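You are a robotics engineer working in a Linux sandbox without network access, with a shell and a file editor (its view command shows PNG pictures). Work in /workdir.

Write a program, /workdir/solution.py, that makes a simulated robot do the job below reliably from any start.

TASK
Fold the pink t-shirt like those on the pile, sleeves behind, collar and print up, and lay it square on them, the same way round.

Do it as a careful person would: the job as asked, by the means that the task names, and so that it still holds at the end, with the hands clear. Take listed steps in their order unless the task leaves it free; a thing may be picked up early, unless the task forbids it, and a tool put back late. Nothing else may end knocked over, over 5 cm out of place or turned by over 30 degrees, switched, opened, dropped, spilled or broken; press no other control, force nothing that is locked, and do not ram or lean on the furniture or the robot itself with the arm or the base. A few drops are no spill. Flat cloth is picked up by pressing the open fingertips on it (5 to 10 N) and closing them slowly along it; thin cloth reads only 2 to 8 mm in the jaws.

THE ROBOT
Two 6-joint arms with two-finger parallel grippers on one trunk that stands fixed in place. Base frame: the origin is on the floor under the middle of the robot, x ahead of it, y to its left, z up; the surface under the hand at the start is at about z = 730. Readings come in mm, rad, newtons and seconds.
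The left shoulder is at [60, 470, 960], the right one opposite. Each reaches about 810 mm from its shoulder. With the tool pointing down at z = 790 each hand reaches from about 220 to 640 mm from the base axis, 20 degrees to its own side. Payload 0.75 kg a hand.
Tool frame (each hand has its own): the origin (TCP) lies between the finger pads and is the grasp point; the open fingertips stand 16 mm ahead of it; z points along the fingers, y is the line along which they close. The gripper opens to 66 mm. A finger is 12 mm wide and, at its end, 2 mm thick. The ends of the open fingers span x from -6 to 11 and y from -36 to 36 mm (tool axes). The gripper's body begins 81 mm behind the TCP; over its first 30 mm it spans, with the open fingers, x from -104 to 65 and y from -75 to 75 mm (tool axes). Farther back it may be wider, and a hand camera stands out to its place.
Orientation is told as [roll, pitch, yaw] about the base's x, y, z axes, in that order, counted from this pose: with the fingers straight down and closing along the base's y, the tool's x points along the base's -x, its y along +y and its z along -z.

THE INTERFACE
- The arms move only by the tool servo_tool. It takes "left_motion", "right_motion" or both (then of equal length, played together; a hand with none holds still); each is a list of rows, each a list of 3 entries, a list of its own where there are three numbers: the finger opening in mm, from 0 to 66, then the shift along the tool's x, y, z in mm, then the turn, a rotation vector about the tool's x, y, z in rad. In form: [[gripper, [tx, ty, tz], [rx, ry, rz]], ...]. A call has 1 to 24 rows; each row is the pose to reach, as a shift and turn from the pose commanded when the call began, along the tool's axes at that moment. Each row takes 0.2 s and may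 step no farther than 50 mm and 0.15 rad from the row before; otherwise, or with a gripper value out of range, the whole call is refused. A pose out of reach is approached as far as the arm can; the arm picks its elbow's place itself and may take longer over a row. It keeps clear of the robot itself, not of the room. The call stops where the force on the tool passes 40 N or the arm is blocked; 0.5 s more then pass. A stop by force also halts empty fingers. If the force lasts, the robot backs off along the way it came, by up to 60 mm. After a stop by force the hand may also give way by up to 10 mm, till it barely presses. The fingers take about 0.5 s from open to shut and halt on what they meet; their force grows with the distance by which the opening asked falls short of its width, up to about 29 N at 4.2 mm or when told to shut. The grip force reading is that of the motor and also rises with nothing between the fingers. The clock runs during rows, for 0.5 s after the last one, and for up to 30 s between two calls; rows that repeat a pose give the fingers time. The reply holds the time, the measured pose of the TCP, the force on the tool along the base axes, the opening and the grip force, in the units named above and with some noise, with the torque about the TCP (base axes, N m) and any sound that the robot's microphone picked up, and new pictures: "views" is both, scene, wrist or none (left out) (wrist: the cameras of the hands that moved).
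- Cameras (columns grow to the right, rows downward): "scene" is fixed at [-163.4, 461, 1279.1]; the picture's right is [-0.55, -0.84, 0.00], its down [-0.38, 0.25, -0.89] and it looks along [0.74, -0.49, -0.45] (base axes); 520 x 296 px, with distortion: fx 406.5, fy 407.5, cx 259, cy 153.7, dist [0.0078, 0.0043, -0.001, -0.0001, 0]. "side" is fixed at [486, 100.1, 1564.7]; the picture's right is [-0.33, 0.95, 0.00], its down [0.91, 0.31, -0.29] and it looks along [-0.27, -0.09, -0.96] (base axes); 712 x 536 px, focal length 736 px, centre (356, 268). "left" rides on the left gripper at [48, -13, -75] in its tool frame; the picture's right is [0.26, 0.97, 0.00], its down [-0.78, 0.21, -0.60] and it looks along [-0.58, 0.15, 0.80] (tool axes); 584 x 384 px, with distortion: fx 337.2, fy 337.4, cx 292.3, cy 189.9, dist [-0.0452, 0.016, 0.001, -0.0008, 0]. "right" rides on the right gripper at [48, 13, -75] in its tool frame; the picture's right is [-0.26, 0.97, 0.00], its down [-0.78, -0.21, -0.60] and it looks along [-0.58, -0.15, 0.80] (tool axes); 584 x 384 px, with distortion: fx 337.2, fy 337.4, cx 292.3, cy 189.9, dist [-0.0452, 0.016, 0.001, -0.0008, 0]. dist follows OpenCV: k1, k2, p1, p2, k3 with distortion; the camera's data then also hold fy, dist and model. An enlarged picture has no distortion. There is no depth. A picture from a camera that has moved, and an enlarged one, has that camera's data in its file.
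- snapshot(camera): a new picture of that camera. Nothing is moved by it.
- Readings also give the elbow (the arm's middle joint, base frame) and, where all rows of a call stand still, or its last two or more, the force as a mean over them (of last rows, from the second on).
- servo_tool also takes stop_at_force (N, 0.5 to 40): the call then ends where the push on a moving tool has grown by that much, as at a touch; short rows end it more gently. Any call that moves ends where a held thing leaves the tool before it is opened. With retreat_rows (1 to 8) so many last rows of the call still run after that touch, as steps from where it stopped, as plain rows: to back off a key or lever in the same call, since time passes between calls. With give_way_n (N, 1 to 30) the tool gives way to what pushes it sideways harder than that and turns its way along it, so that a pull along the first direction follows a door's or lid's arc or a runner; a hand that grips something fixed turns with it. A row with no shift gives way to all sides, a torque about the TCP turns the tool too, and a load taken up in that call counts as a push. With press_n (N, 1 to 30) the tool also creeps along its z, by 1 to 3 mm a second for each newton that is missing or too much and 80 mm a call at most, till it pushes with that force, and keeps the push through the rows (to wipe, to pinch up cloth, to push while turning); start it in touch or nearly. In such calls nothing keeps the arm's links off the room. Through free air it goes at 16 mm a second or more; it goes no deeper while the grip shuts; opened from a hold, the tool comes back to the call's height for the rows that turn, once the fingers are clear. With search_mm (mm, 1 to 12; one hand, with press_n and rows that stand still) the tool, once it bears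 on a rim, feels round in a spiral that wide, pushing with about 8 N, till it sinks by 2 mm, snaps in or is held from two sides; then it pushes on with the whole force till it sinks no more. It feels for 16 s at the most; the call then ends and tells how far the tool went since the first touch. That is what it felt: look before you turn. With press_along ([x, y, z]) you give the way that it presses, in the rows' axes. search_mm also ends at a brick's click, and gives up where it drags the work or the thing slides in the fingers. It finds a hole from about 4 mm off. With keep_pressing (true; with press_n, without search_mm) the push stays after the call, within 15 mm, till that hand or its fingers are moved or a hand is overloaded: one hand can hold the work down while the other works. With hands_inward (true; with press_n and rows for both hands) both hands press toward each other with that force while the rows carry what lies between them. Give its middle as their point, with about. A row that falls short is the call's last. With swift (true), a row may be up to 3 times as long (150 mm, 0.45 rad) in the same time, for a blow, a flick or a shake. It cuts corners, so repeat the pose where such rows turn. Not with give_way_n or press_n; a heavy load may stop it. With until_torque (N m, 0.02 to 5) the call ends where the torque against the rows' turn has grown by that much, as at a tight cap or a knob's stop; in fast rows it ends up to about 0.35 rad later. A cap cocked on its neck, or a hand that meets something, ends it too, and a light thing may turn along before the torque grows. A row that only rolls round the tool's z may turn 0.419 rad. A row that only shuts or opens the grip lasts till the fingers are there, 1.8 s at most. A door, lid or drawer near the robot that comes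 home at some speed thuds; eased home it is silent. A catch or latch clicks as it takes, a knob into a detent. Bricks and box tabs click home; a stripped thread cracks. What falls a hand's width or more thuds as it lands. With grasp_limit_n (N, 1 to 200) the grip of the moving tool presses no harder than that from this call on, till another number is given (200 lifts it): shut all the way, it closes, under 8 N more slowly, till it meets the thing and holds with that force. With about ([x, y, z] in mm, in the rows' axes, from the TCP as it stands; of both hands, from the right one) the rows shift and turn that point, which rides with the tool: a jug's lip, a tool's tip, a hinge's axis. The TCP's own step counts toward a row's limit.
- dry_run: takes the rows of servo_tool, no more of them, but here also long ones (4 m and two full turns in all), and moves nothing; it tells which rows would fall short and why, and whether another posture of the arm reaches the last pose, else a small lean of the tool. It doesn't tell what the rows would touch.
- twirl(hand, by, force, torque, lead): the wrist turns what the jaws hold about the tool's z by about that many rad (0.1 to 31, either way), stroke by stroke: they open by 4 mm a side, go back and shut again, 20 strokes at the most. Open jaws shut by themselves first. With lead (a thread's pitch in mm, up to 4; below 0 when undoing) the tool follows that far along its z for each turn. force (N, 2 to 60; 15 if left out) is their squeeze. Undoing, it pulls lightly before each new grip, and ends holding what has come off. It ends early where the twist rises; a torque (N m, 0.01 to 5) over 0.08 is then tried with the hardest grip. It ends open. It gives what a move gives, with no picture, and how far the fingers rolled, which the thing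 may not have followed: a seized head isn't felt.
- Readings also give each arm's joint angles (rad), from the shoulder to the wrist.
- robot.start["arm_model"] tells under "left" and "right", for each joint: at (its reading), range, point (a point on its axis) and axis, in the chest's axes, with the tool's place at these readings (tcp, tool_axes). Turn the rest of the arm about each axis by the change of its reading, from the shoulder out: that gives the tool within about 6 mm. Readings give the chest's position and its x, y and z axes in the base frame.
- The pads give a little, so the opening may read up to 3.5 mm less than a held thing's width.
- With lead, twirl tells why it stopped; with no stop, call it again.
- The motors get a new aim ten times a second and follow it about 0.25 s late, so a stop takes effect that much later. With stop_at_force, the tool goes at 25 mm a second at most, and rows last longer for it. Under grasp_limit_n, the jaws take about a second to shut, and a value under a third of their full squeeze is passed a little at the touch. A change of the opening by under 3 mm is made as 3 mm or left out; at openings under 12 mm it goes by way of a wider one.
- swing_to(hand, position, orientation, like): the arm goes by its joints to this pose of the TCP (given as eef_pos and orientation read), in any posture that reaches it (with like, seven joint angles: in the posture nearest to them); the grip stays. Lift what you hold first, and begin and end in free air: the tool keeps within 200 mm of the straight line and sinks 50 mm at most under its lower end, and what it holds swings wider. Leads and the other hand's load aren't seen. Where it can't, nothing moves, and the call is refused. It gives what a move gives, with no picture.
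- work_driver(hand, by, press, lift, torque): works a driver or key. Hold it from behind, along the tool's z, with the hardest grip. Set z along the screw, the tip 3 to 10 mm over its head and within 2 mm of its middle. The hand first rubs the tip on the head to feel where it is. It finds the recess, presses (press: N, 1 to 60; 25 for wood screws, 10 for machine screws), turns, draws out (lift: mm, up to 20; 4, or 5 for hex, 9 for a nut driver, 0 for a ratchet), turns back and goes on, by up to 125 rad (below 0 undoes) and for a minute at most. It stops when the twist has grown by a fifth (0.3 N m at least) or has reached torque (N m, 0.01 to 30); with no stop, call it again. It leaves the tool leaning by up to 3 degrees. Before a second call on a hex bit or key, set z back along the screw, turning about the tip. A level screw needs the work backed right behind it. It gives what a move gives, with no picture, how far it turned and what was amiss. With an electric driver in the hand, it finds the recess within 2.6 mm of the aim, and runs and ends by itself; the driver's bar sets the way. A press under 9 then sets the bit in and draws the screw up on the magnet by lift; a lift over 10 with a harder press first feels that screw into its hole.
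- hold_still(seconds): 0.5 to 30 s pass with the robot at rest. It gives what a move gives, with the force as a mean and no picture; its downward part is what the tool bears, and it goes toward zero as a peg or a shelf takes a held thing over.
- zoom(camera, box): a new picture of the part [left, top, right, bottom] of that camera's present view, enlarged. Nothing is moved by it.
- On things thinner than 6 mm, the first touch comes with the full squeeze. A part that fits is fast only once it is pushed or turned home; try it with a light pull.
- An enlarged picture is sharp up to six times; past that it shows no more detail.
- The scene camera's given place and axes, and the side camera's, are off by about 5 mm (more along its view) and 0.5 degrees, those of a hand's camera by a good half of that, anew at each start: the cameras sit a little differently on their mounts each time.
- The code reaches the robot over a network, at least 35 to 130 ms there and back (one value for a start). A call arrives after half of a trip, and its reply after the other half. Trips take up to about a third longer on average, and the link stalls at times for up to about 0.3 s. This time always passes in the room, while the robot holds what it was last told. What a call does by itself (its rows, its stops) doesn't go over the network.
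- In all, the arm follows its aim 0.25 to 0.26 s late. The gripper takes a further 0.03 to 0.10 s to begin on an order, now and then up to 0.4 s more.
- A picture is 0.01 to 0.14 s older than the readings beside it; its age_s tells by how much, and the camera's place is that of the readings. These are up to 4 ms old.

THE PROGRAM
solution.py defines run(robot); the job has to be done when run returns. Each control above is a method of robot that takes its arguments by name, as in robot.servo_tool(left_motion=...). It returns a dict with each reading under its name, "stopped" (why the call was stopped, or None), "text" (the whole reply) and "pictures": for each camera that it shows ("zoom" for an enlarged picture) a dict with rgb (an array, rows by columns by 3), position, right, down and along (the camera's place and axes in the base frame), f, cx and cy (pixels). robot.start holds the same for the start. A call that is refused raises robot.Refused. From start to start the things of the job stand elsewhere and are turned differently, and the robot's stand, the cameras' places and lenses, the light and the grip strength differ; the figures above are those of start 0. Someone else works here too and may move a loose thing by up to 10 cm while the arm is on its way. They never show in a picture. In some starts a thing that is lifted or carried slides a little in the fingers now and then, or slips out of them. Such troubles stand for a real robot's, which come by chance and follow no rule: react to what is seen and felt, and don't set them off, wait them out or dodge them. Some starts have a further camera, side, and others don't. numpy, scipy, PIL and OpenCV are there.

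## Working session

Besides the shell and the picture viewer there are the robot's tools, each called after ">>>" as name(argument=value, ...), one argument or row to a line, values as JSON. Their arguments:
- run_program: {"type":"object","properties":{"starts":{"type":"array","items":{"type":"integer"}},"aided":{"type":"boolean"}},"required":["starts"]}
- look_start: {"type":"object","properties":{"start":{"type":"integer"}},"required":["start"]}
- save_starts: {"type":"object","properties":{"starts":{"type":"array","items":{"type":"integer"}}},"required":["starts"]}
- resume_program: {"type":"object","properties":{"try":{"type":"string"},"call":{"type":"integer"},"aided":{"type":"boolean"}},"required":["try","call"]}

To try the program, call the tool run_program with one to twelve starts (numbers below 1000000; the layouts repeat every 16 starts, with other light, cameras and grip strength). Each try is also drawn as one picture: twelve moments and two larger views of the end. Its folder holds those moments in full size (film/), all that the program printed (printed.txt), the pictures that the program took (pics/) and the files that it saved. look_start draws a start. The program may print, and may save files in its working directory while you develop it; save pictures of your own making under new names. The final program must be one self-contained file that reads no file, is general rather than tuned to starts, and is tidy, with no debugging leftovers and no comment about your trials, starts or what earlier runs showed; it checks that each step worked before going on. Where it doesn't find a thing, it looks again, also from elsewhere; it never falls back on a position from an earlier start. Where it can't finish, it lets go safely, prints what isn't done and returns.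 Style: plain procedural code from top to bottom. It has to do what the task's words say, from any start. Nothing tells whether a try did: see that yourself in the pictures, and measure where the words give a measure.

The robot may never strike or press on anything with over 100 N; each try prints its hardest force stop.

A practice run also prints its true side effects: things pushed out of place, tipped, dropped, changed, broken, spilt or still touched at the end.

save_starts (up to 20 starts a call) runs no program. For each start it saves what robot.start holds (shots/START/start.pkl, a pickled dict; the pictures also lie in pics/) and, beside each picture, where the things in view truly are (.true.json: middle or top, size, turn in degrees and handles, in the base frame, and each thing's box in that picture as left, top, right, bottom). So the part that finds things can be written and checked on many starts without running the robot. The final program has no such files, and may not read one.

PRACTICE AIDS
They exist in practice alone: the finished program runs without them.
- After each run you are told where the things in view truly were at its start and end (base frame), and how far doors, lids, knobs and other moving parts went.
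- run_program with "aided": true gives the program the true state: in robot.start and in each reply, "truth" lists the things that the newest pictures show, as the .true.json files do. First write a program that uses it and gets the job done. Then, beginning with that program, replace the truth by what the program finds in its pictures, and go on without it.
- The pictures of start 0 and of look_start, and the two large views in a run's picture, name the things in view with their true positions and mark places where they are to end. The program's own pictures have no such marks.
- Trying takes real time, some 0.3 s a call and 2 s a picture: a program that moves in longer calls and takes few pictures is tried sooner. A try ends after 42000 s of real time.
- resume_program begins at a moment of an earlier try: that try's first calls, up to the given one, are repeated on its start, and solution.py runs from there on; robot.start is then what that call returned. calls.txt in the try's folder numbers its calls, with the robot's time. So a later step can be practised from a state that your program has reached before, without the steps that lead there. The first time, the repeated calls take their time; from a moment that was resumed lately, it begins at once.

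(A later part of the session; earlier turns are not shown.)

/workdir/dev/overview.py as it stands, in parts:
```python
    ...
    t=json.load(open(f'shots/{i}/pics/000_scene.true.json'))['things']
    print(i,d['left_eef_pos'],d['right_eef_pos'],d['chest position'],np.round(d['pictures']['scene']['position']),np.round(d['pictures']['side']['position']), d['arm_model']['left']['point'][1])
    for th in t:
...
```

View /workdir/dev/ov_scene.png

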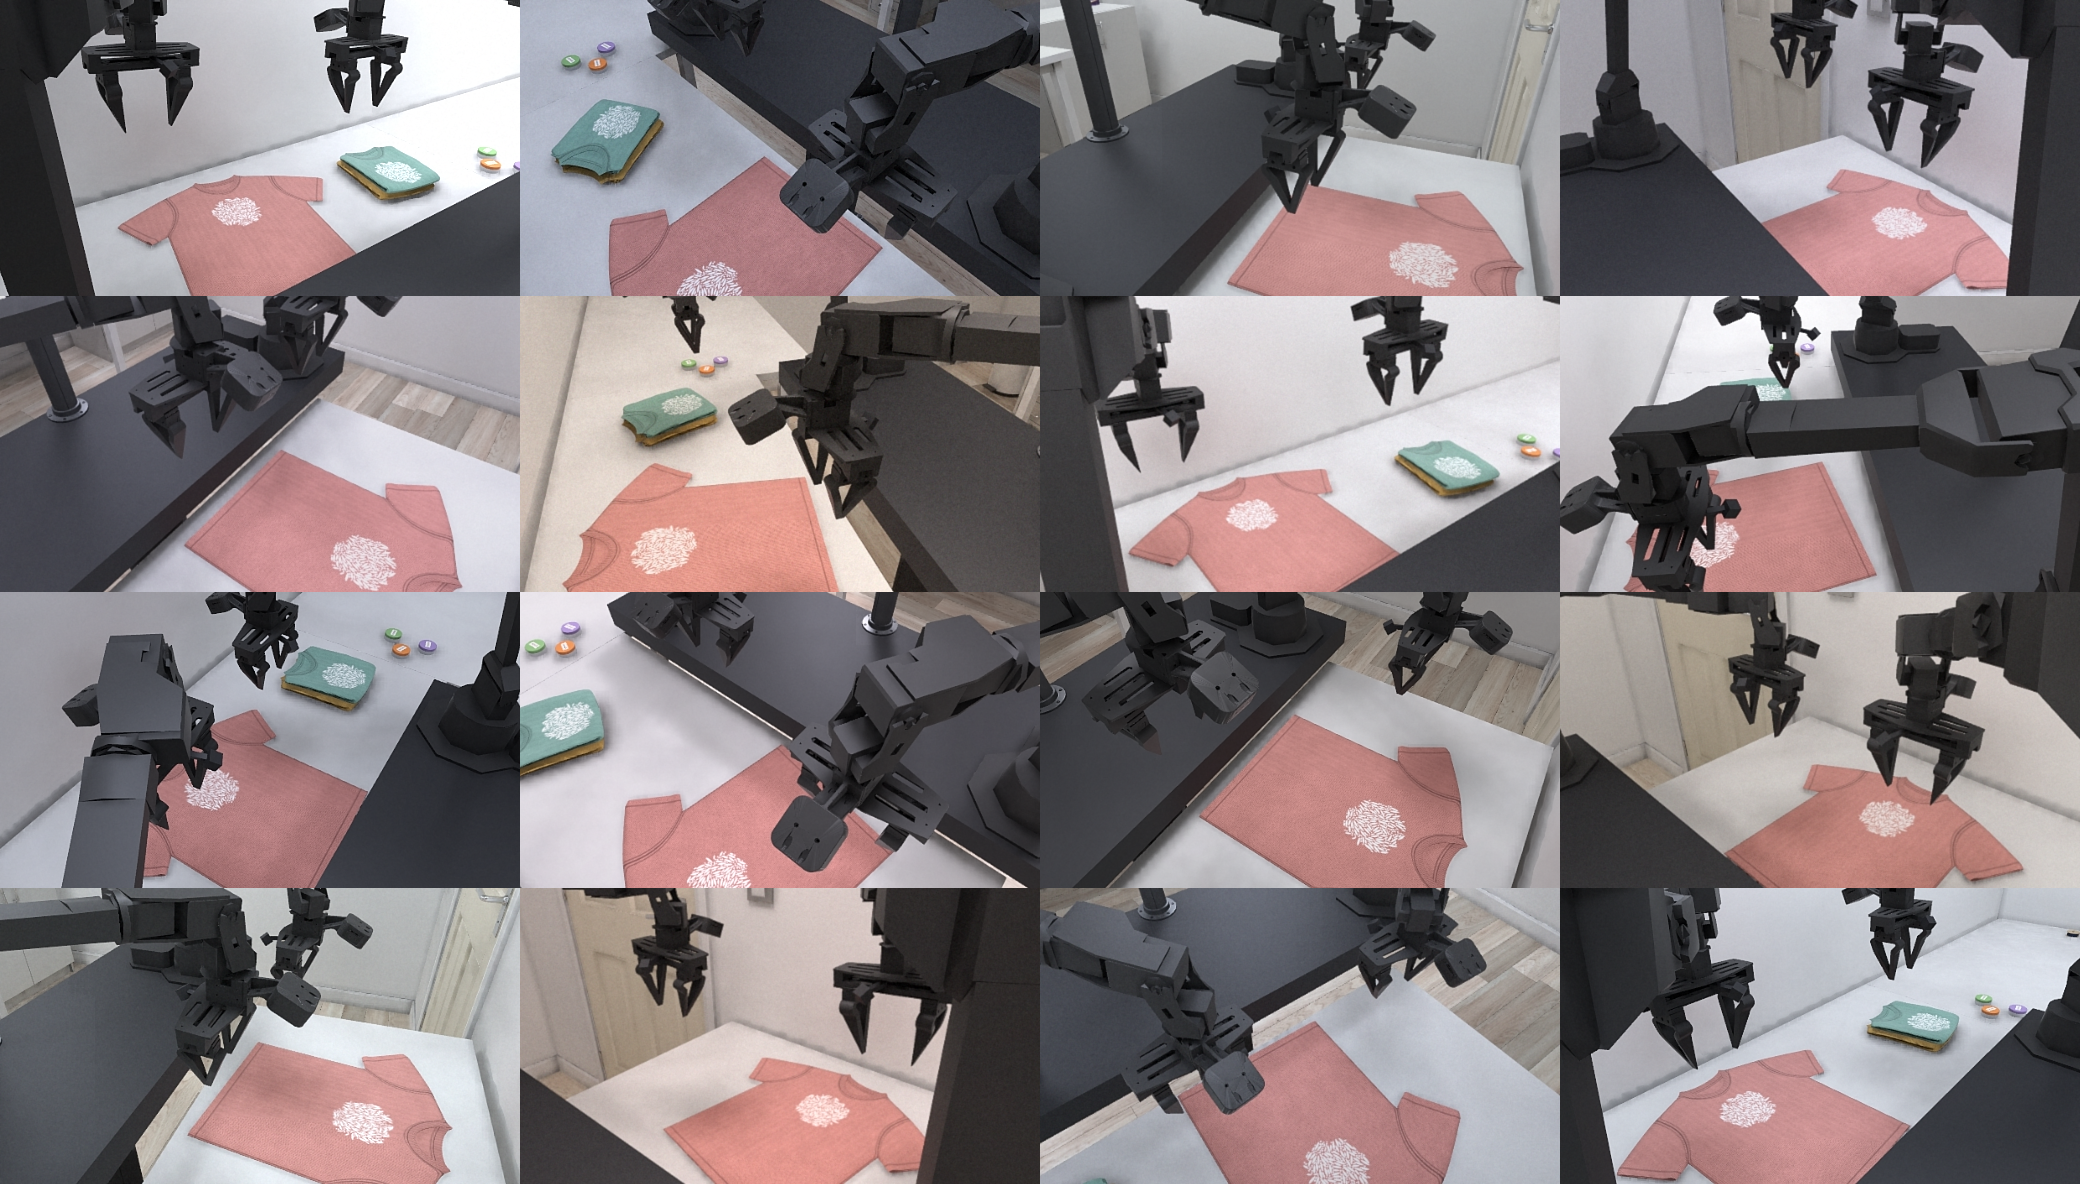

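View /workdir/dev/ov_side.png

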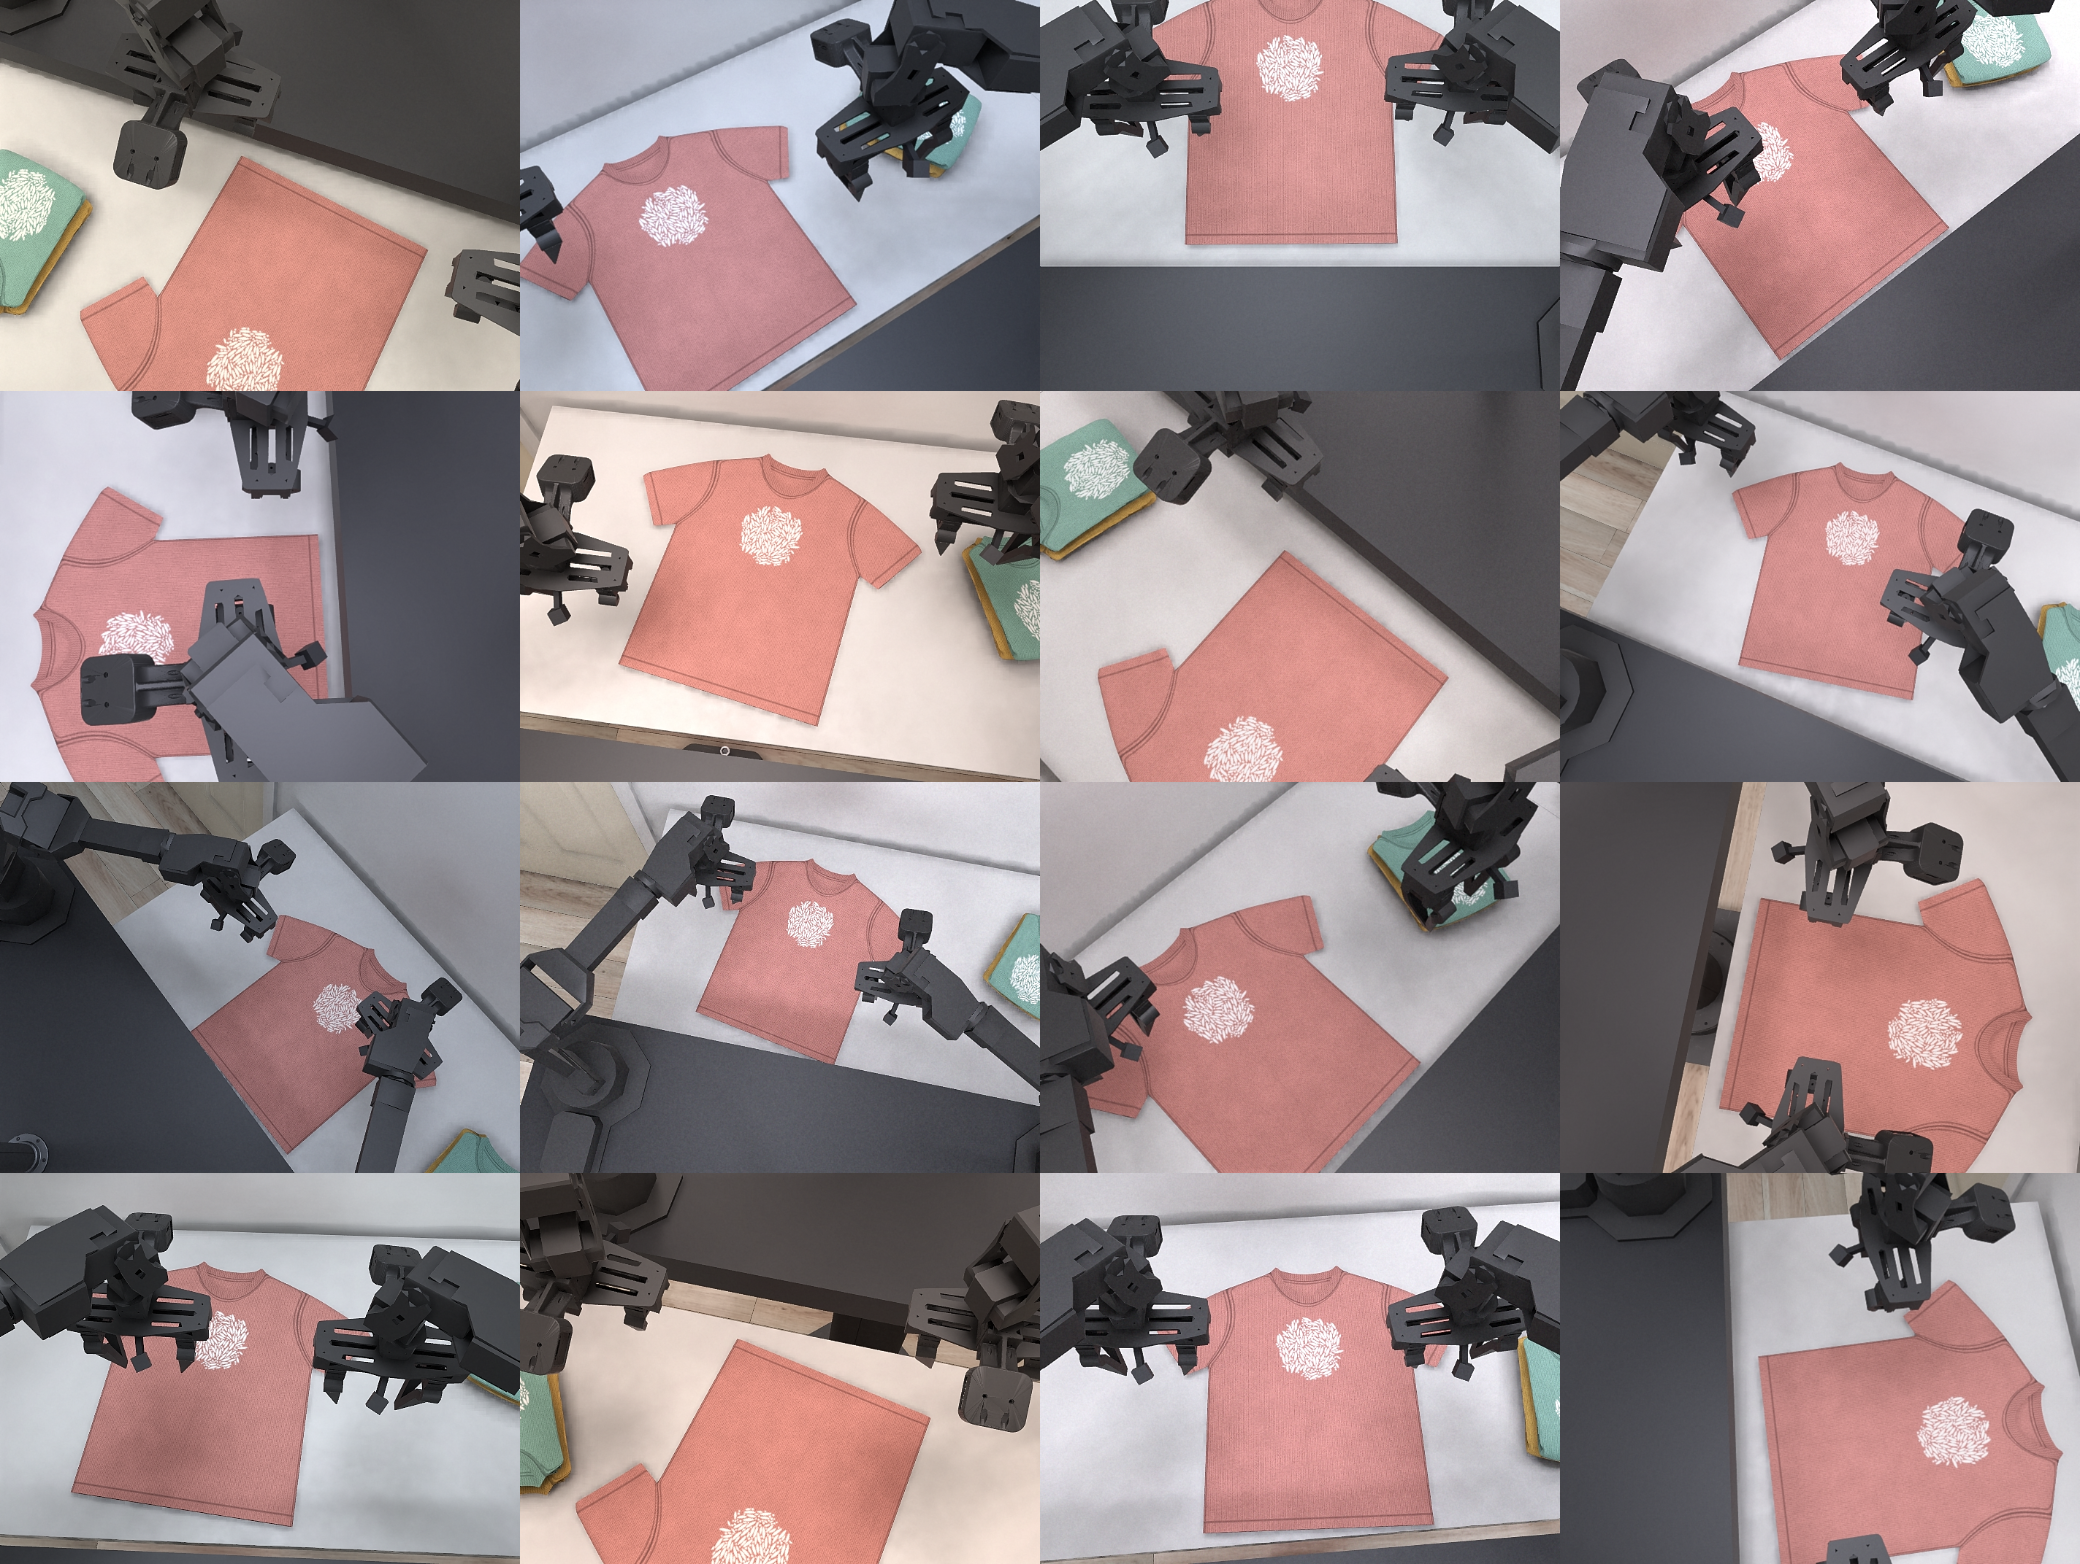

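```bash
cd /workdir; cat > dev/util.py <<'E'
import pickle,json,numpy as np,cv2
from PIL import Image
def project(p,P):
    d=np.asarray(P,float)-np.asarray(p['position'])
    z=d@np.asarray(p['along']); x=d@np.asarray(p['right'])/z; y=d@np.asarray(p['down'])/z
    if 'dist' in p and p['dist'] is not None:
        k1,k2,p1,p2,k3=p['dist']; r2=np.minimum(x*x+y*y,3); g=1+k1*r2+k2*r2*r2+k3*r2**3
        x,y=x*g+2*p1*x*y+p2*(r2+2*x*x),y*g+p1*(r2+2*y*y)+2*p2*x*y
    u=p['f']*x+p['cx']; v=p.get('fy',p['f'])*y+p['cy']
    u=np.where(z>1,u,-1e4)
    return np.stack([u,v],-1)
def topview(p,z=732,xr=(100,850),yr=(-900,600),s=1.0):
    xs=np.arange(xr[1],xr[0],-s); ys=np.arange(yr[1],yr[0],-s)
    X,Y=np.meshgrid(xs,ys,indexing='ij')
    uv=project(p,np.stack([X,Y,np.full_like(X,z)],-1)).astype(np.float32)
    return cv2.remap(p['rgb'],uv[...,0],uv[...,1],cv2.INTER_LINEAR)
def grid(im,xr,yr,s,step=100):
    im=im.copy()
    for x in range(int(np.ceil(xr[0]/step)*step),int(xr[1]),step):
        r=int((xr[1]-x)/s); cv2.line(im,(0,r),(im.shape[1],r),(0,0,255),1); cv2.putText(im,str(x),(2,r-2),0,0.4,(0,0,255))
    for y in range(int(np.ceil(yr[0]/step)*step),int(yr[1]),step):
        c=int((yr[1]-y)/s); cv2.line(im,(c,0),(c,im.shape[0]),(0,0,255),1); cv2.putText(im,str(y),(c+2,12),0,0.4,(0,0,255))
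    return im
def shot(i): return pickle.load(open(f'/workdir/shots/{i}/start.pkl','rb'))
def loadpic(path):
    p=json.load(open(path.replace('.png','.json'))); p['rgb']=np.array(Image.open(path).convert('RGB')); return p
E
cat > dev/t1.py <<'E'
from util import *
ims=[]
for i,c in [(5,'side'),(9,'side'),(1,'scene'),(15,'scene')]:
    d=shot(i); xr=(100,900); yr=(-1000,650)
    ims.append(grid(topview(d['pictures'][c],732,xr,yr,1.7),xr,yr,1.7))
Image.fromarray(np.vstack([np.hstack(ims[:2]),np.hstack(ims[2:])])).save('/workdir/dev/a.png')
E
cd dev; python3 t1.py
```

```text
(no output)
```

View /workdir/dev/a.png

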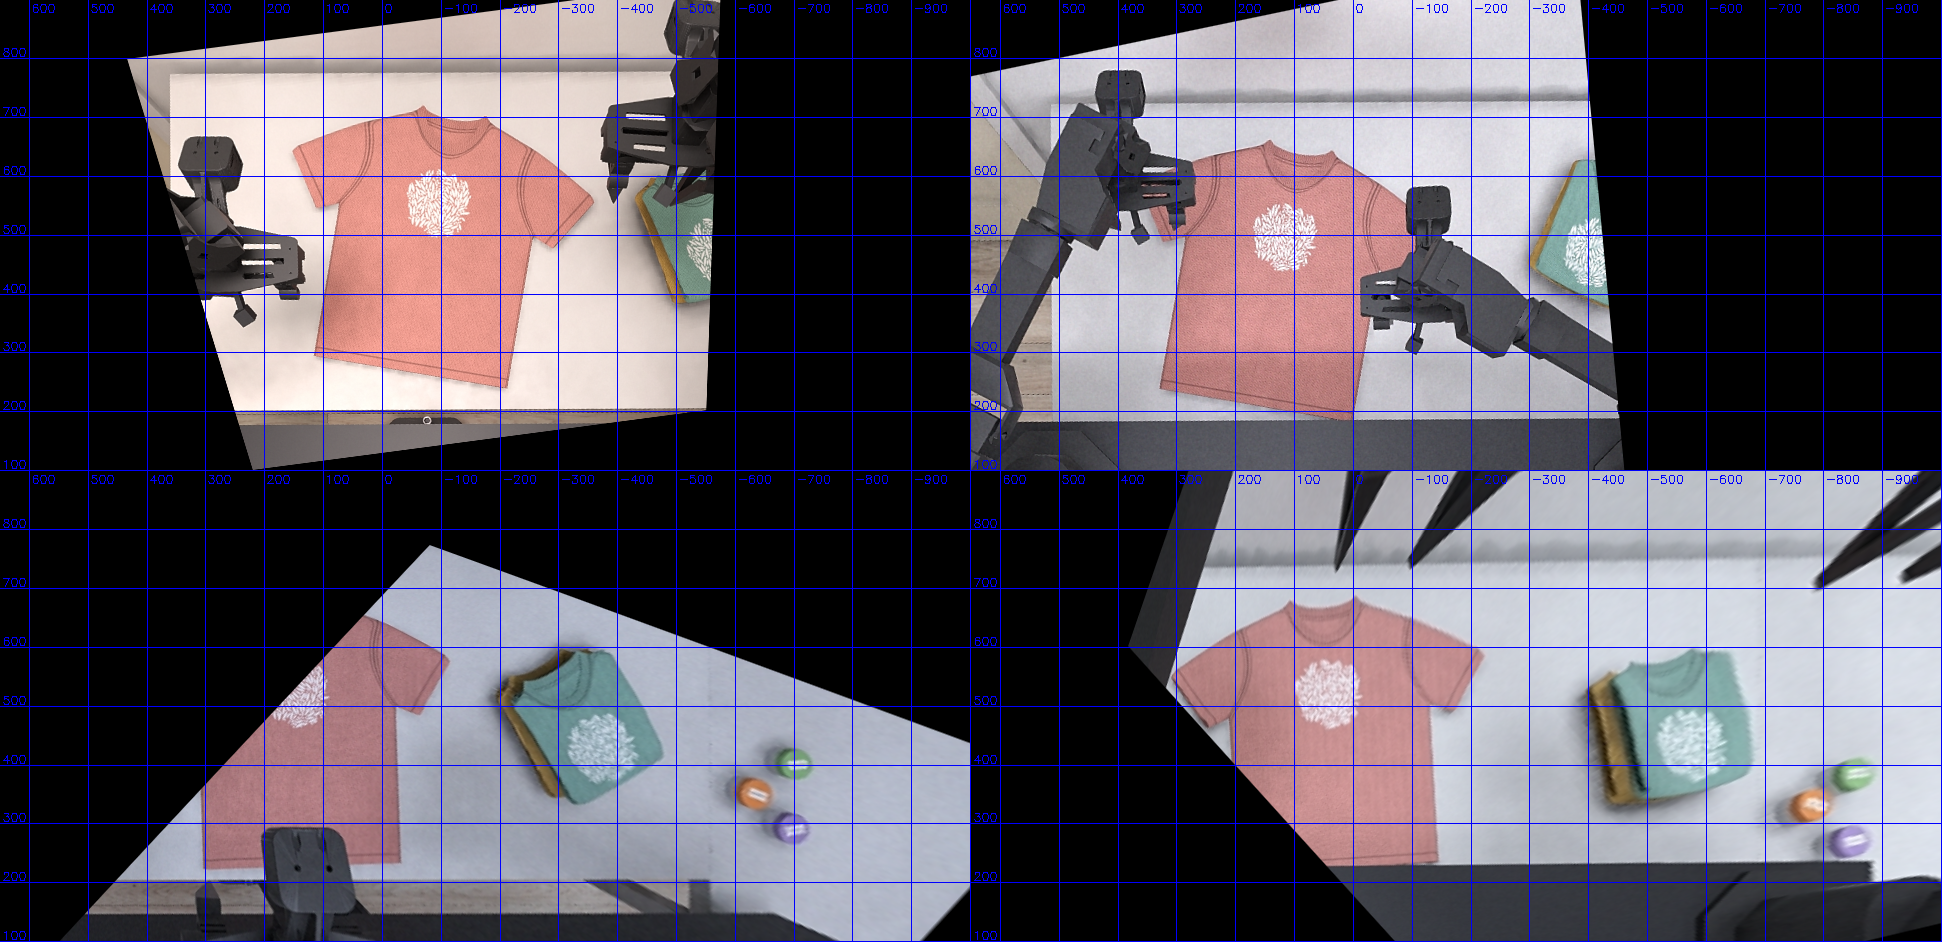

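>>> save_starts(
  starts=[16,17,18,19,20,21,22,23,100,101,102,103,1000,1001,1002,1003,50000,50001,500002,900003],
)

```text
shots/16: start.pkl, pics/000_scene.true.json, pics/000_right.true.json, pics/000_left.true.json, pics/000_side.true.json
shots/17: start.pkl, pics/000_scene.true.json, pics/000_right.true.json, pics/000_left.true.json, pics/000_side.true.json
shots/18: start.pkl, pics/000_scene.true.json, pics/000_right.true.json, pics/000_left.true.json, pics/000_side.true.json
shots/19: start.pkl, pics/000_scene.true.json, pics/000_right.true.json, pics/000_left.true.json, pics/000_side.true.json
shots/20: start.pkl, pics/000_scene.true.json, pics/000_right.true.json, pics/000_left.true.json, pics/000_side.true.json
shots/21: start.pkl, pics/000_scene.true.json, pics/000_right.true.json, pics/000_left.true.json, pics/000_side.true.json
shots/22: start.pkl, pics/000_scene.true.json, pics/000_right.true.json, pics/000_left.true.json, pics/000_side.true.json
shots/23: start.pkl, pics/000_scene.true.json, pics/000_right.true.json, pics/000_left.true.json, pics/000_side.true.json
shots/100: start.pkl, pics/000_scene.true.json, pics/000_right.true.json, pics/000_left.true.json, pics/000_side.true.json
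shots/101: start.pkl, pics/000_scene.true.json, pics/000_right.true.json, pics/000_left.true.json, pics/000_side.true.json
shots/102: start.pkl, pics/000_scene.true.json, pics/000_right.true.json, pics/000_left.true.json, pics/000_side.true.json
shots/103: start.pkl, pics/000_scene.true.json, pics/000_right.true.json, pics/000_left.true.json, pics/000_side.true.json
shots/1000: start.pkl, pics/000_scene.true.json, pics/000_right.true.json, pics/000_left.true.json, pics/000_side.true.json
shots/1001: start.pkl, pics/000_scene.true.json, pics/000_right.true.json, pics/000_left.true.json, pics/000_side.true.json
shots/1002: start.pkl, pics/000_scene.true.json, pics/000_right.true.json, pics/000_left.true.json, pics/000_side.true.json
shots/1003: start.pkl, pics/000_scene.true.json, pics/000_right.true.json, pics/000_left.true.json, pics/000_side.true.json
shots/50000: start.pkl, pics/000_scene.true.json, pics/000_right.true.json, pics/000_left.true.json, pics/000_side.true.json
shots/50001: start.pkl, pics/000_scene.true.json, pics/000_right.true.json, pics/000_left.true.json, pics/000_side.true.json
shots/500002: start.pkl, pics/000_scene.true.json, pics/000_right.true.json, pics/000_left.true.json, pics/000_side.true.json
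shots/900003: start.pkl, pics/000_scene.true.json, pics/000_right.true.json, pics/000_left.true.json, pics/000_side.true.json
```

```bash
cd /workdir/dev; cat > t2.py <<'E'
from util import *
import glob,os
for i in sorted(int(os.path.basename(p)) for p in glob.glob('/workdir/shots/*')):
    if i<16: continue
    d=shot(i)
    th={}
    for f in glob.glob(f'/workdir/shots/{i}/pics/*.true.json'):
        for t in json.load(open(f))['things']: th[t['name']]=t
    print(i,i%16,d['left_eef_pos'],np.round(d['pictures']['scene']['position']),np.round(d['pictures']['side']['position']),d['pictures']['side']['rgb'].shape,d['pictures']['side']['f'],[(n[:14],t['centre'],t.get('yaw')) for n,t in th.items()])
E
python3 t2.py
```

```text
16 0 [355.1, 265.9, 997.2] [ 608.  380. 1447.] [ 123.    9. 1542.] (536, 712, 3) 736.3 [('stencilled pin', [451.0, 90.0, 732.0], None)]
17 1 [428.7, 360.2, 1006.9] [-101.  499. 1335.] [ 518.  243. 1587.] (536, 712, 3) 736.3 [('stencilled pin', [463.0, 142.0, 732.0], None), ('folded green t', [475.0, -314.0, 761.0], -61.0), ('folded yellow ', [481.0, -309.0, 740.0], -64.0)]
18 2 [336.3, 108.3, 1032.6] [ -11. -369. 1452.] [ -17.   82. 1890.] (536, 712, 3) 736.3 [('stencilled pin', [446.0, -35.0, 732.0], None), ('folded green t', [422.0, -545.0, 761.0], -60.0), ('folded yellow ', [428.0, -540.0, 740.0], -62.0)]
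19 3 [323.9, 142.2, 1018.3] [ -82.  451. 1277.] [  81.  -97. 1553.] (536, 712, 3) 736.3 [('stencilled pin', [424.0, 12.0, 732.0], None), ('folded green t', [439.0, -445.0, 761.0], -109.0), ('folded yellow ', [449.0, -443.0, 740.0], -112.0)]
20 4 [374.8, 266.8, 1063.5] [  84.  647. 1269.] [ 167.   83. 1578.] (536, 712, 3) 736.3 [('stencilled pin', [428.0, 103.0, 732.0], None), ('folded green t', [378.0, -385.0, 761.0], -91.0), ('folded yellow ', [388.0, -383.0, 740.0], -93.0)]
21 5 [346.4, 68.5, 1000.1] [ 655. -577. 1237.] [ 121.   47. 1521.] (536, 712, 3) 736.3 [('stencilled pin', [497.0, -88.0, 732.0], None)]
22 6 [359.7, 212.8, 995.5] [ 617.  395. 1418.] [ 160.   18. 1566.] (536, 712, 3) 736.3 [('stencilled pin', [465.0, 115.0, 732.0], None), ('folded green t', [398.0, -393.0, 761.0], -101.0), ('folded yellow ', [407.0, -395.0, 740.0], -104.0)]
23 7 [413.9, 263.5, 1009.8] [-169.  393. 1276.] [ 552.   88. 1536.] (536, 712, 3) 736.3 [('stencilled pin', [463.0, 129.0, 732.0], None), ('folded green t', [440.0, -347.0, 761.0], -86.0), ('folded yellow ', [452.0, -340.0, 740.0], -89.0)]
100 4 [370.0, 194.8, 1030.5] [   6.  380. 1406.] [ 515.   13. 1545.] (536, 712, 3) 736.3 [('stencilled pin', [428.0, 103.0, 732.0], None), ('folded green t', [378.0, -385.0, 761.0], -91.0), ('folded yellow ', [388.0, -383.0, 740.0], -93.0)]
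101 5 [278.3, 80.0, 1062.0] [ 344. -673. 1276.] [ 605.  -64. 1546.] (536, 712, 3) 736.3 [('stencilled pin', [497.0, -88.0, 732.0], None), ('folded green t', [502.0, -547.0, 761.0], -69.0), ('folded yellow ', [511.0, -538.0, 740.0], -72.0)]
102 6 [399.2, 278.7, 1009.0] [ 266.  679. 1271.] [ 178.  131. 1567.] (536, 712, 3) 736.3 [('stencilled pin', [465.0, 115.0, 732.0], None), ('folded green t', [398.0, -393.0, 761.0], -101.0)]
103 7 [441.9, 325.5, 1040.0] [ 283. -537. 1694.] [  77.  305. 1548.] (536, 712, 3) 736.3 [('stencilled pin', [463.0, 129.0, 732.0], None), ('folded green t', [440.0, -347.0, 761.0], -86.0), ('folded yellow ', [452.0, -340.0, 740.0], -89.0)]
1000 8 [341.3, 91.8, 1031.3] [ -63. -334. 1479.] [ 562.  -63. 1564.] (536, 712, 3) 736.3 [('stencilled pin', [417.0, -122.0, 732.0], None), ('folded green t', [430.0, -580.0, 761.0], -84.0), ('folded yellow ', [442.0, -571.0, 740.0], -87.0)]
1001 9 [415.6, 308.3, 1023.2] [  -2. -438. 1299.] [  31.  157. 1573.] (536, 712, 3) 736.3 [('stencilled pin', [440.0, 121.0, 732.0], None), ('folded green t', [495.0, -423.0, 761.0], -115.0), ('folded yellow ', [504.0, -419.0, 740.0], -118.0)]
1002 10 [343.3, 238.0, 1018.8] [ 396.  658. 1248.] [ 174.  126. 1570.] (536, 712, 3) 736.3 [('stencilled pin', [424.0, 167.0, 732.0], None), ('folded green t', [399.0, -294.0, 761.0], -107.0), ('folded yellow ', [408.0, -292.0, 740.0], -110.0)]
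1003 11 [333.7, 114.7, 980.6] [ 630.  248. 1438.] [  80.  -45. 1516.] (536, 712, 3) 736.3 [('stencilled pin', [464.0, -64.0, 732.0], None)]
50000 0 [429.0, 336.6, 962.0] [ -97.  467. 1354.] [ 498.  274. 1551.] (536, 712, 3) 736.3 [('stencilled pin', [451.0, 90.0, 732.0], None), ('folded green t', [438.0, -336.0, 761.0], -99.0), ('folded yellow ', [447.0, -339.0, 740.0], -101.0)]
50001 1 [352.4, 315.7, 1004.4] [ 541.  541. 1397.] [  88.   95. 1516.] (536, 712, 3) 736.3 [('stencilled pin', [463.0, 142.0, 732.0], None), ('folded green t', [475.0, -313.0, 761.0], -61.0), ('folded yellow ', [481.0, -309.0, 740.0], -64.0)]
500002 2 [280.1, 75.5, 1053.5] [ -74. -468. 1377.] [ 432.  100. 1553.] (536, 712, 3) 736.3 [('stencilled pin', [446.0, -35.0, 732.0], None), ('folded green t', [422.0, -545.0, 761.0], -60.0), ('folded yellow ', [428.0, -540.0, 740.0], -62.0)]
900003 3 [385.0, 161.7, 983.7] [  35.  335. 1452.] [ 446.  -12. 1919.] (536, 712, 3) 736.3 [('stencilled pin', [424.0, 12.0, 732.0], None), ('folded green t', [439.0, -446.0, 761.0], -109.0), ('folded yellow ', [449.0, -443.0, 740.0], -112.0)]
```

```bash
cd /workdir; which gcc g++ cc clang tcc rustc go; python3 -c "import numba" ; pip list 2>/dev/null | head -40
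cat > dev/lib0.py <<'E'
import time, json
import numpy as np, cv2
from scipy.spatial.transform import Rotation as Rot, Slerp
from PIL import Image
R0=np.diag([-1.,1.,-1.])
SH={'left':np.array([60,470,960.]),'right':np.array([60,-470,960.])}
S={}
def ori(rpy): return Rot.from_euler('xyz',rpy).as_matrix()@R0
def tool(yaw=0,tilt=0):
    # tilt: fingers lean toward heading yaw
    return Rot.from_euler('z',yaw,degrees=True).as_matrix()@Rot.from_euler('y',-tilt,degrees=True).as_matrix()@R0
def note(r):
    S['r']=r; return r
def pos(h): return np.array(S['r'][h+'_eef_pos'],float)
def rot(h): return ori(S['r'][h+'_orientation'])
def force(h): return np.array(S['r'][h+'_ft_force'],float)
def init(robot):
    S['robot']=robot; note(robot.start); S['t0']=time.time()
    for h in SH: S[h]=dict(p=pos(h),R=rot(h),g=S['r'][h+'_grip_width'])
def show(tag):
    r=S['r']
    print(f"[{tag}] t={r['time_s']:.1f} real={time.time()-S['t0']:.0f} stop={r['stopped']}")
    for h in SH:
        print('   ',h,pos(h),'cmd',np.round(S[h]['p'],1),'ori',r[h+'_orientation'],'F',force(h),'w',r[h+'_grip_width'],r[h+'_gripper_force'])
def play(paths,views='none',**kw):
    """paths: hand -> list of (p,R,g) in base frame"""
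    n=len(next(iter(paths.values())))
    for a in range(0,n,24):
        args={}
        for h,path in paths.items():
            c=S[h]
            args[h+'_motion']=[[float(g),(c['R'].T@(p-c['p'])).tolist(),Rot.from_matrix(c['R'].T@R).as_rotvec().tolist()] for p,R,g in path[a:a+24]]
        r=note(S['robot'].servo_tool(views=views if a+24>=n else 'none',**args,**kw))
        for h,path in paths.items():
            p,R,g=path[a:a+24][-1]; S[h]=dict(p=np.array(p,float),R=R,g=g)
        if r['stopped'] or 'press_n' in kw:
            for h in paths: S[h]['p']=pos(h)
        if r['stopped']:
            print('STOPPED',r['stopped']); break
    return r
def lines(goals,step=40,turn=0.12,start=None,n=None):
    st=start or {h:(S[h]['p'],S[h]['R'],S[h]['g']) for h in goals}
    G={}
    m=1
    for h,gl in goals.items():
        gl=list(gl)+[None]*(3-len(gl))
        G[h]=[st[h][i] if gl[i] is None else gl[i] for i in range(3)]
        G[h][0]=np.array(G[h][0],float)
        m=max(m,np.linalg.norm(G[h][0]-st[h][0])/step,Rot.from_matrix(st[h][1].T@G[h][1]).magnitude()/turn)
    m=n or int(np.ceil(m))
    out={}
    for h in goals:
        p0,Ra,g0=st[h]; p1,Rb,g1=G[h]; w=Rot.from_matrix(Ra.T@Rb).as_rotvec()
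        out[h]=[(p0+(p1-p0)*k/m,Ra@Rot.from_rotvec(w*k/m).as_matrix(),g0+(g1-g0)*k/m) for k in range(1,m+1)]
    return out
def move(step=40,n=None,kw={},**goals):
    return play(lines(goals,step,n=n),**kw)
def via(waypoints,step=40,**kw):
    st={h:(S[h]['p'],S[h]['R'],S[h]['g']) for h in waypoints[0]}
    out={h:[] for h in st}
    for w in waypoints:
        l=lines(w,step,start=st)
        for h in l: out[h]+=l[h]; st[h]=l[h][-1]
    return play(out,**kw)
def snap(*cams):
    return [S['robot'].snapshot(camera=c)['pictures'][c] for c in cams]
def project(p,P):
    d=np.asarray(P,float)-np.asarray(p['position'])
    z=d@np.asarray(p['along']); x=d@np.asarray(p['right'])/z; y=d@np.asarray(p['down'])/z
    return np.stack([p['f']*x+p['cx'],p.get('fy',p['f'])*y+p['cy']],-1)
def zoom(cam,P,rad):
    p=S['robot'].start['pictures'].get(cam) or S['cams'][cam]
    uv=project(p,P); d=np.linalg.norm(np.asarray(P)-p['position']); k=p['f']*rad/d
    h,w=p['rgb'].shape[:2]
    box=[max(0,uv[0]-k*1.3),max(0,uv[1]-k),min(w,uv[0]+k*1.3),min(h,uv[1]+k)]
    return S['robot'].zoom(camera=cam,box=[int(b) for b in box])
def truth(r=None):
    return (r or S['r']).get('truth')
E
cat > dev/e1.py <<'E'
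def run(robot):
    init(robot); print(truth())
    move(left=([330,330,950],tool(0,0),66),right=([330,-130,800],tool(0,0),36)); show('above')
    move(right=([330,-130,765],),step=10); show('near')
    r=play({'right':[(S['right']['p'],S['right']['R'],36)]*10},press_n=7); show('pressed'); print(r['text'])
    zoom('scene',[330,-130,760],90); snap('right')
    r=play({'right':[(S['right']['p'],S['right']['R'],g) for g in list(np.linspace(33,0,10))+[0,0]]},press_n=7); show('shut'); print(r['text'])
    zoom('scene',[330,-130,760],90); snap('right')
    move(right=([330,-130,800],),step=15); show('lift')
    zoom('scene',[330,-130,760],150); snap('right')
    move(right=([330,-130,930],),step=25); show('lift')
    snap('scene','side','left')
    move(right=([330,-130,760],),step=25); show('down')
    move(right=(None,None,40),n=4); show('open')
    move(right=([330,-330,950],)); show('away')
    snap('scene','side')
E
cat dev/lib0.py dev/e1.py > solution.py
```

```text
which: no gcc in (/usr/local/sbin:/usr/local/bin:/usr/sbin:/usr/bin:/sbin:/bin)
which: no g++ in (/usr/local/sbin:/usr/local/bin:/usr/sbin:/usr/bin:/sbin:/bin)
which: no cc in (/usr/local/sbin:/usr/local/bin:/usr/sbin:/usr/bin:/sbin:/bin)
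which: no clang in (/usr/local/sbin:/usr/local/bin:/usr/sbin:/usr/bin:/sbin:/bin)
which: no tcc in (/usr/local/sbin:/usr/local/bin:/usr/sbin:/usr/bin:/sbin:/bin)
which: no rustc in (/usr/local/sbin:/usr/local/bin:/usr/sbin:/usr/bin:/sbin:/bin)
which: no go in (/usr/local/sbin:/usr/local/bin:/usr/sbin:/usr/bin:/sbin:/bin)
Traceback (most recent call last):
  File "<string>", line 1, in <module>
    import numba
ModuleNotFoundError: No module named 'numba'
```

>>> run_program(
  starts=[2],
  aided=true,
)

```text
start 2: the program ran to its end; ended at 18 s after 20 calls; force stops 0; side effects: none; picture: runs/003_start2/film.png
truly, at the start (base frame, mm): stencilled pink t-shirt middle [446.0, -35.0, 732.0], its own corners (two of the hem, then the upper outer ends) [[213.0, 130.0, 732.0], [216.0, -203.0, 732.0], [563.0, -286.0, 733.0], [559.0, 218.0, 733.0]], the middle of its top edge [649.0, -33.0, 732.0], 100% lying open; folded green t-shirt middle [422.0, -545.0, 761.0], turned -60.0 degrees; folded yellow t-shirt middle [428.0, -540.0, 740.0], turned -62.0 degrees
truly, at the end (base frame, mm): stencilled pink t-shirt middle [385.0, -77.0, 738.0], its own corners (two of the hem, then the upper outer ends) [[168.0, -52.0, 732.0], [241.0, -168.0, 732.0], [415.0, -270.0, 731.0], [459.0, 152.0, 731.0]], the middle of its top edge [572.0, -90.0, 732.0], 70% lying open; folded green t-shirt middle [422.0, -545.0, 761.0], turned -60.0 degrees; folded yellow t-shirt middle [428.0, -540.0, 740.0], turned -62.0 degrees
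tool's z of: [2.094, -3.84]
chest position: [0.0, -0.0, 960.0]
chest axes: [[1.0, 0.0, 0.0002], [0.0, 1.0, 0.0], [-0.0002, 0.0, 1.0]]
[shut] t=9.1 real=87 stop=None
    left [327.3 329.3 948.9] cmd [330. 330. 950.] ori [-0.002, 0.003, -0.002] F [ 2.7 -1.3  0.8] w 65.9 0.0
    right [ 335.2 -127.3  748.1] cmd [ 335.2 -127.3  748.1] ori [0.008, -0.014, -0.002] F [-3.3 -3.4  9. ] w 3.5 22.4
time_s: 9.1
left_eef_pos: [327.3, 329.3, 948.9]
left_orientation: [-0.002, 0.003, -0.002]
left_ft_force: [2.7, -1.3, 0.8]
left_mean force: [3.27, -2.5, 0.12]
left_moment: [0.03, 0.03, 0.07]
left_grip_width: 65.9
left_gripper_force: 0.0
left_joint angles: [0.482, -0.112, 0.0, 2.079, 0.005, 1.176, 0.478]
left_elbow: [83.1, 458.2, 1265.1]
right_eef_pos: [335.2, -127.3, 748.1]
right_orientation: [0.008, -0.014, -0.002]
right_ft_force: [-3.3, -3.4, 9.0]
right_mean force: [-1.89, -3.15, 8.65]
right_moment: [-0.01, -0.04, -0.04]
right_grip_width: 3.5
right_gripper_force: 22.4
right_joint angles: [0.897, 0.646, 0.0, 1.73, -0.007, 0.75, 0.904]
right_elbow: [202.0, -292.0, 1164.0]
right joints allow a turn about the tool's z of: [2.094, -3.84]
chest position: [0.0, -0.0, 960.0]
chest axes: [[1.0, 0.0, 0.0001], [0.0, 1.0, 0.0], [-0.0001, 0.0, 1.0]]
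[lift] t=10.6 real=121 stop=None
    left [327.1 329.5 948.9] cmd [330. 330. 950.] ori [-0.002, 0.003, -0.002] F [ 1.8 -2.4  0. ] w 65.9 0.2
    right [ 328.6 -134.   785.5] cmd [ 330. -130.  800.] ori [-0.01, 0.002, -0.002] F [ 4.2  4.1 -3.2] w 3.5 22.0
[lift] t=12.4 real=146 stop=None
    left [327.  329.6 948.8] cmd [330. 330. 950.] ori [-0.002, 0.003, -0.002] F [ 3.1 -2.  -0.1] w 65.9 0.0
    right [ 323.9 -136.9  911.6] cmd [ 330. -130.  930.] ori [-0.023, 0.012, 0.002] F [ 0.5 -0.5 -3.2] w 3.5 22.1
[down] t=14.6 real=175 stop=None
    left [327.  329.7 948.8] cmd [330. 330. 950.] ori [-0.002, 0.003, 0.0] F [ 1.3 -2.1 -0.3] w 65.9 0.0
    right [ 327.3 -129.6  758.5] cmd [ 330. -130.  760.] ori [0.007, -0.012, 0.004] F [0.4 0.5 4.5] w 3.5 22.1
[open] t=16.0 real=192 stop=None
    left [326.9 329.7 948.8] cmd [330. 330. 950.] ori [-0.002, 0.003, 0.0] F [ 2.7 -1.5 -0.7] w 65.9 0.0
    right [ 326.5 -130.5  755.8] cmd [ 330. -130.  760.] ori [0.009, -0.012, 0.0] F [1.8 1.1 1.3] w 40.2 0.2
[away] t=18.0 real=208 stop=None
    left [326.8 329.8 948.8] cmd [330. 330. 950.] ori [-0.002, 0.003, 0.0] F [ 2.2 -2.   0. ] w 65.9 0.0
    right [ 327.2 -329.9  936.3] cmd [ 330. -330.  950.] ori [-0.002, 0.007, -0.001] F [ 2.   1.5 -1.2] w 40.3 0.0
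```

```bash
cd /workdir; ls -R runs/003_start2; cat runs/003_start2/calls.txt; head -50 runs/003_start2/printed.txt
```

```text
runs/003_start2:
calls.txt
film
film.png
pics
printed.txt
solution.py

runs/003_start2/film:
00_0s.png
01_6s.png
02_6s.png
03_12s.png
04_12s.png
05_13s.png
06_13s.png
07_18s.png
08_18s.png
09_18s.png
10_18s.png
11_18s.png

runs/003_start2/pics:
000_left.json
000_left.png
000_right.json
000_right.png
000_scene.json
000_scene.png
000_side.json
000_side.png
005_zoom.json
005_zoom.png
006_right.json
006_right.png
008_zoom.json
008_zoom.png
009_right.json
009_right.png
011_zoom.json
011_zoom.png
012_right.json
012_right.png
015_scene.json
015_scene.png
016_side.json
016_side.png
017_left.json
017_left.png
022_scene.json
022_scene.png
023_side.json
023_side.png
1 1.8 s servo_tool
2 3.2 s servo_tool
3 5.7 s servo_tool
4 5.8 s zoom
5 5.9 s snapshot
6 9.1 s servo_tool
7 9.1 s zoom
8 9.2 s snapshot
9 10.6 s servo_tool
10 10.6 s zoom
11 10.7 s snapshot
12 12.4 s servo_tool
13 12.5 s snapshot
14 12.6 s snapshot
15 12.7 s snapshot
16 14.6 s servo_tool
17 16.0 s servo_tool
18 18.0 s servo_tool
19 18.0 s snapshot
20 18.1 s snapshot
[{'name': 'stencilled pink t-shirt', 'centre': [446.0, -35.0, 732.0], 'corners': [[213.0, 130.0, 732.0], [216.0, -203.0, 732.0], [563.0, -286.0, 733.0], [559.0, 218.0, 733.0]], 'top_z': 738.0, 'own_corners': [[213.0, 130.0, 732.0], [216.0, -203.0, 732.0], [563.0, -286.0, 733.0], [559.0, 218.0, 733.0]], 'lies_open': 1.0, 'neck': [649.0, -33.0, 732.0]}, {'name': 'folded green t-shirt', 'centre': [422.0, -545.0, 761.0], 'size': [189.0, 229.0, 21.0], 'yaw': -60.0, 'tilt': 0, 'foot_top_z': [751.0, 772.0]}, {'name': 'folded yellow t-shirt', 'centre': [428.0, -540.0, 740.0], 'size': [189.0, 229.0, 21.0], 'yaw': -62.0, 'tilt': 0, 'foot_top_z':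 [728.0, 752.0]}]
[above] t=1.8 real=2 stop=None
    left [328.  328.4 949.5] cmd [330. 330. 950.] ori [-0.004, 0.003, 0.0] F [ 4.3 -2.3  0.3] w 65.9 0.0
    right [ 330.9 -133.5  800.3] cmd [ 330. -130.  800.] ori [-0.005, 0.004, 0.003] F [-2.8 -4.3  1.6] w 36.0 0.1
[near] t=3.2 real=4 stop=None
    left [327.7 328.8 949.1] cmd [330. 330. 950.] ori [-0.004, 0.003, -0.002] F [ 4.2 -3.   0.9] w 65.9 0.0
    right [ 333.6 -130.5  768.8] cmd [ 330. -130.  765.] ori [0.002, -0.003, 0.002] F [-1.2 -0.7  1.9] w 36.0 0.0
[pressed] t=5.7 real=22 stop=None
    left [327.5 329.  949. ] cmd [330. 330. 950.] ori [-0.004, 0.003, -0.002] F [ 4.7 -2.3 -0.2] w 65.9 0.0
    right [ 334.2 -129.3  748. ] cmd [ 334.2 -129.3  748. ] ori [0.007, -0.009, 0.002] F [-3.2 -5.7 13.1] w 36.2 0.3
time_s: 5.7
left_eef_pos: [327.5, 329.0, 949.0]
left_orientation: [-0.004, 0.003, -0.002]
left_ft_force: [4.7, -2.3, -0.2]
left_mean force: [3.95, -2.94, 0.24]
left_moment: [0.01, 0.02, 0.04]
left_grip_width: 65.9
left_gripper_force: 0.0
left_joint angles: [0.482, -0.11, 0.0, 2.079, 0.005, 1.176, 0.478]
left_elbow: [83.1, 458.2, 1265.1]
right_eef_pos: [334.2, -129.3, 748.0]
right_orientation: [0.007, -0.009, 0.002]
right_ft_force: [-3.2, -5.7, 13.1]
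right_mean force: [-1.42, -2.65, 5.55]
right_moment: [-0.23, 0.15, 0.07]
right_grip_width: 36.2
right_gripper_force: 0.3
right_joint angles: [0.894, 0.644, 0.0, 1.733, -0.002, 0.754, 0.892]
right_elbow: [203.1, -293.0, 1163.9]
right joints allow a turn about the tool's z of: [2.094, -3.84]
chest position: [0.0, -0.0, 960.0]
chest axes: [[1.0, 0.0, 0.0002], [0.0, 1.0, 0.0], [-0.0002, 0.0, 1.0]]
[shut] t=9.1 real=87 stop=None
    left [327.3 329.3 948.9] cmd [330. 330. 950.] ori [-0.002, 0.003, -0.002] F [ 2.7 -1.3  0.8] w 65.9 0.0
    right [ 335.2 -127.3  748.1] cmd [ 335.2 -127.3  748.1] ori [0.008, -0.014, -0.002] F [-3.3 -3.4  9. ] w 3.5 22.4
time_s: 9.1
left_eef_pos: [327.3, 329.3, 948.9]
left_orientation: [-0.002, 0.003, -0.002]
left_ft_force: [2.7, -1.3, 0.8]
left_mean force: [3.27, -2.5, 0.12]
left_moment: [0.03, 0.03, 0.07]
left_grip_width: 65.9
left_gripper_force: 0.0
left_joint angles: [0.482, -0.112, 0.0, 2.079, 0.005, 1.176, 0.478]
left_elbow: [83.1, 458.2, 1265.1]
right_eef_pos: [335.2, -127.3, 748.1]
right_orientation: [0.008, -0.014, -0.002]
right_ft_force: [-3.3, -3.4, 9.0]
right_mean force: [-1.89, -3.15, 8.65]
right_moment: [-0.01, -0.04, -0.04]
```

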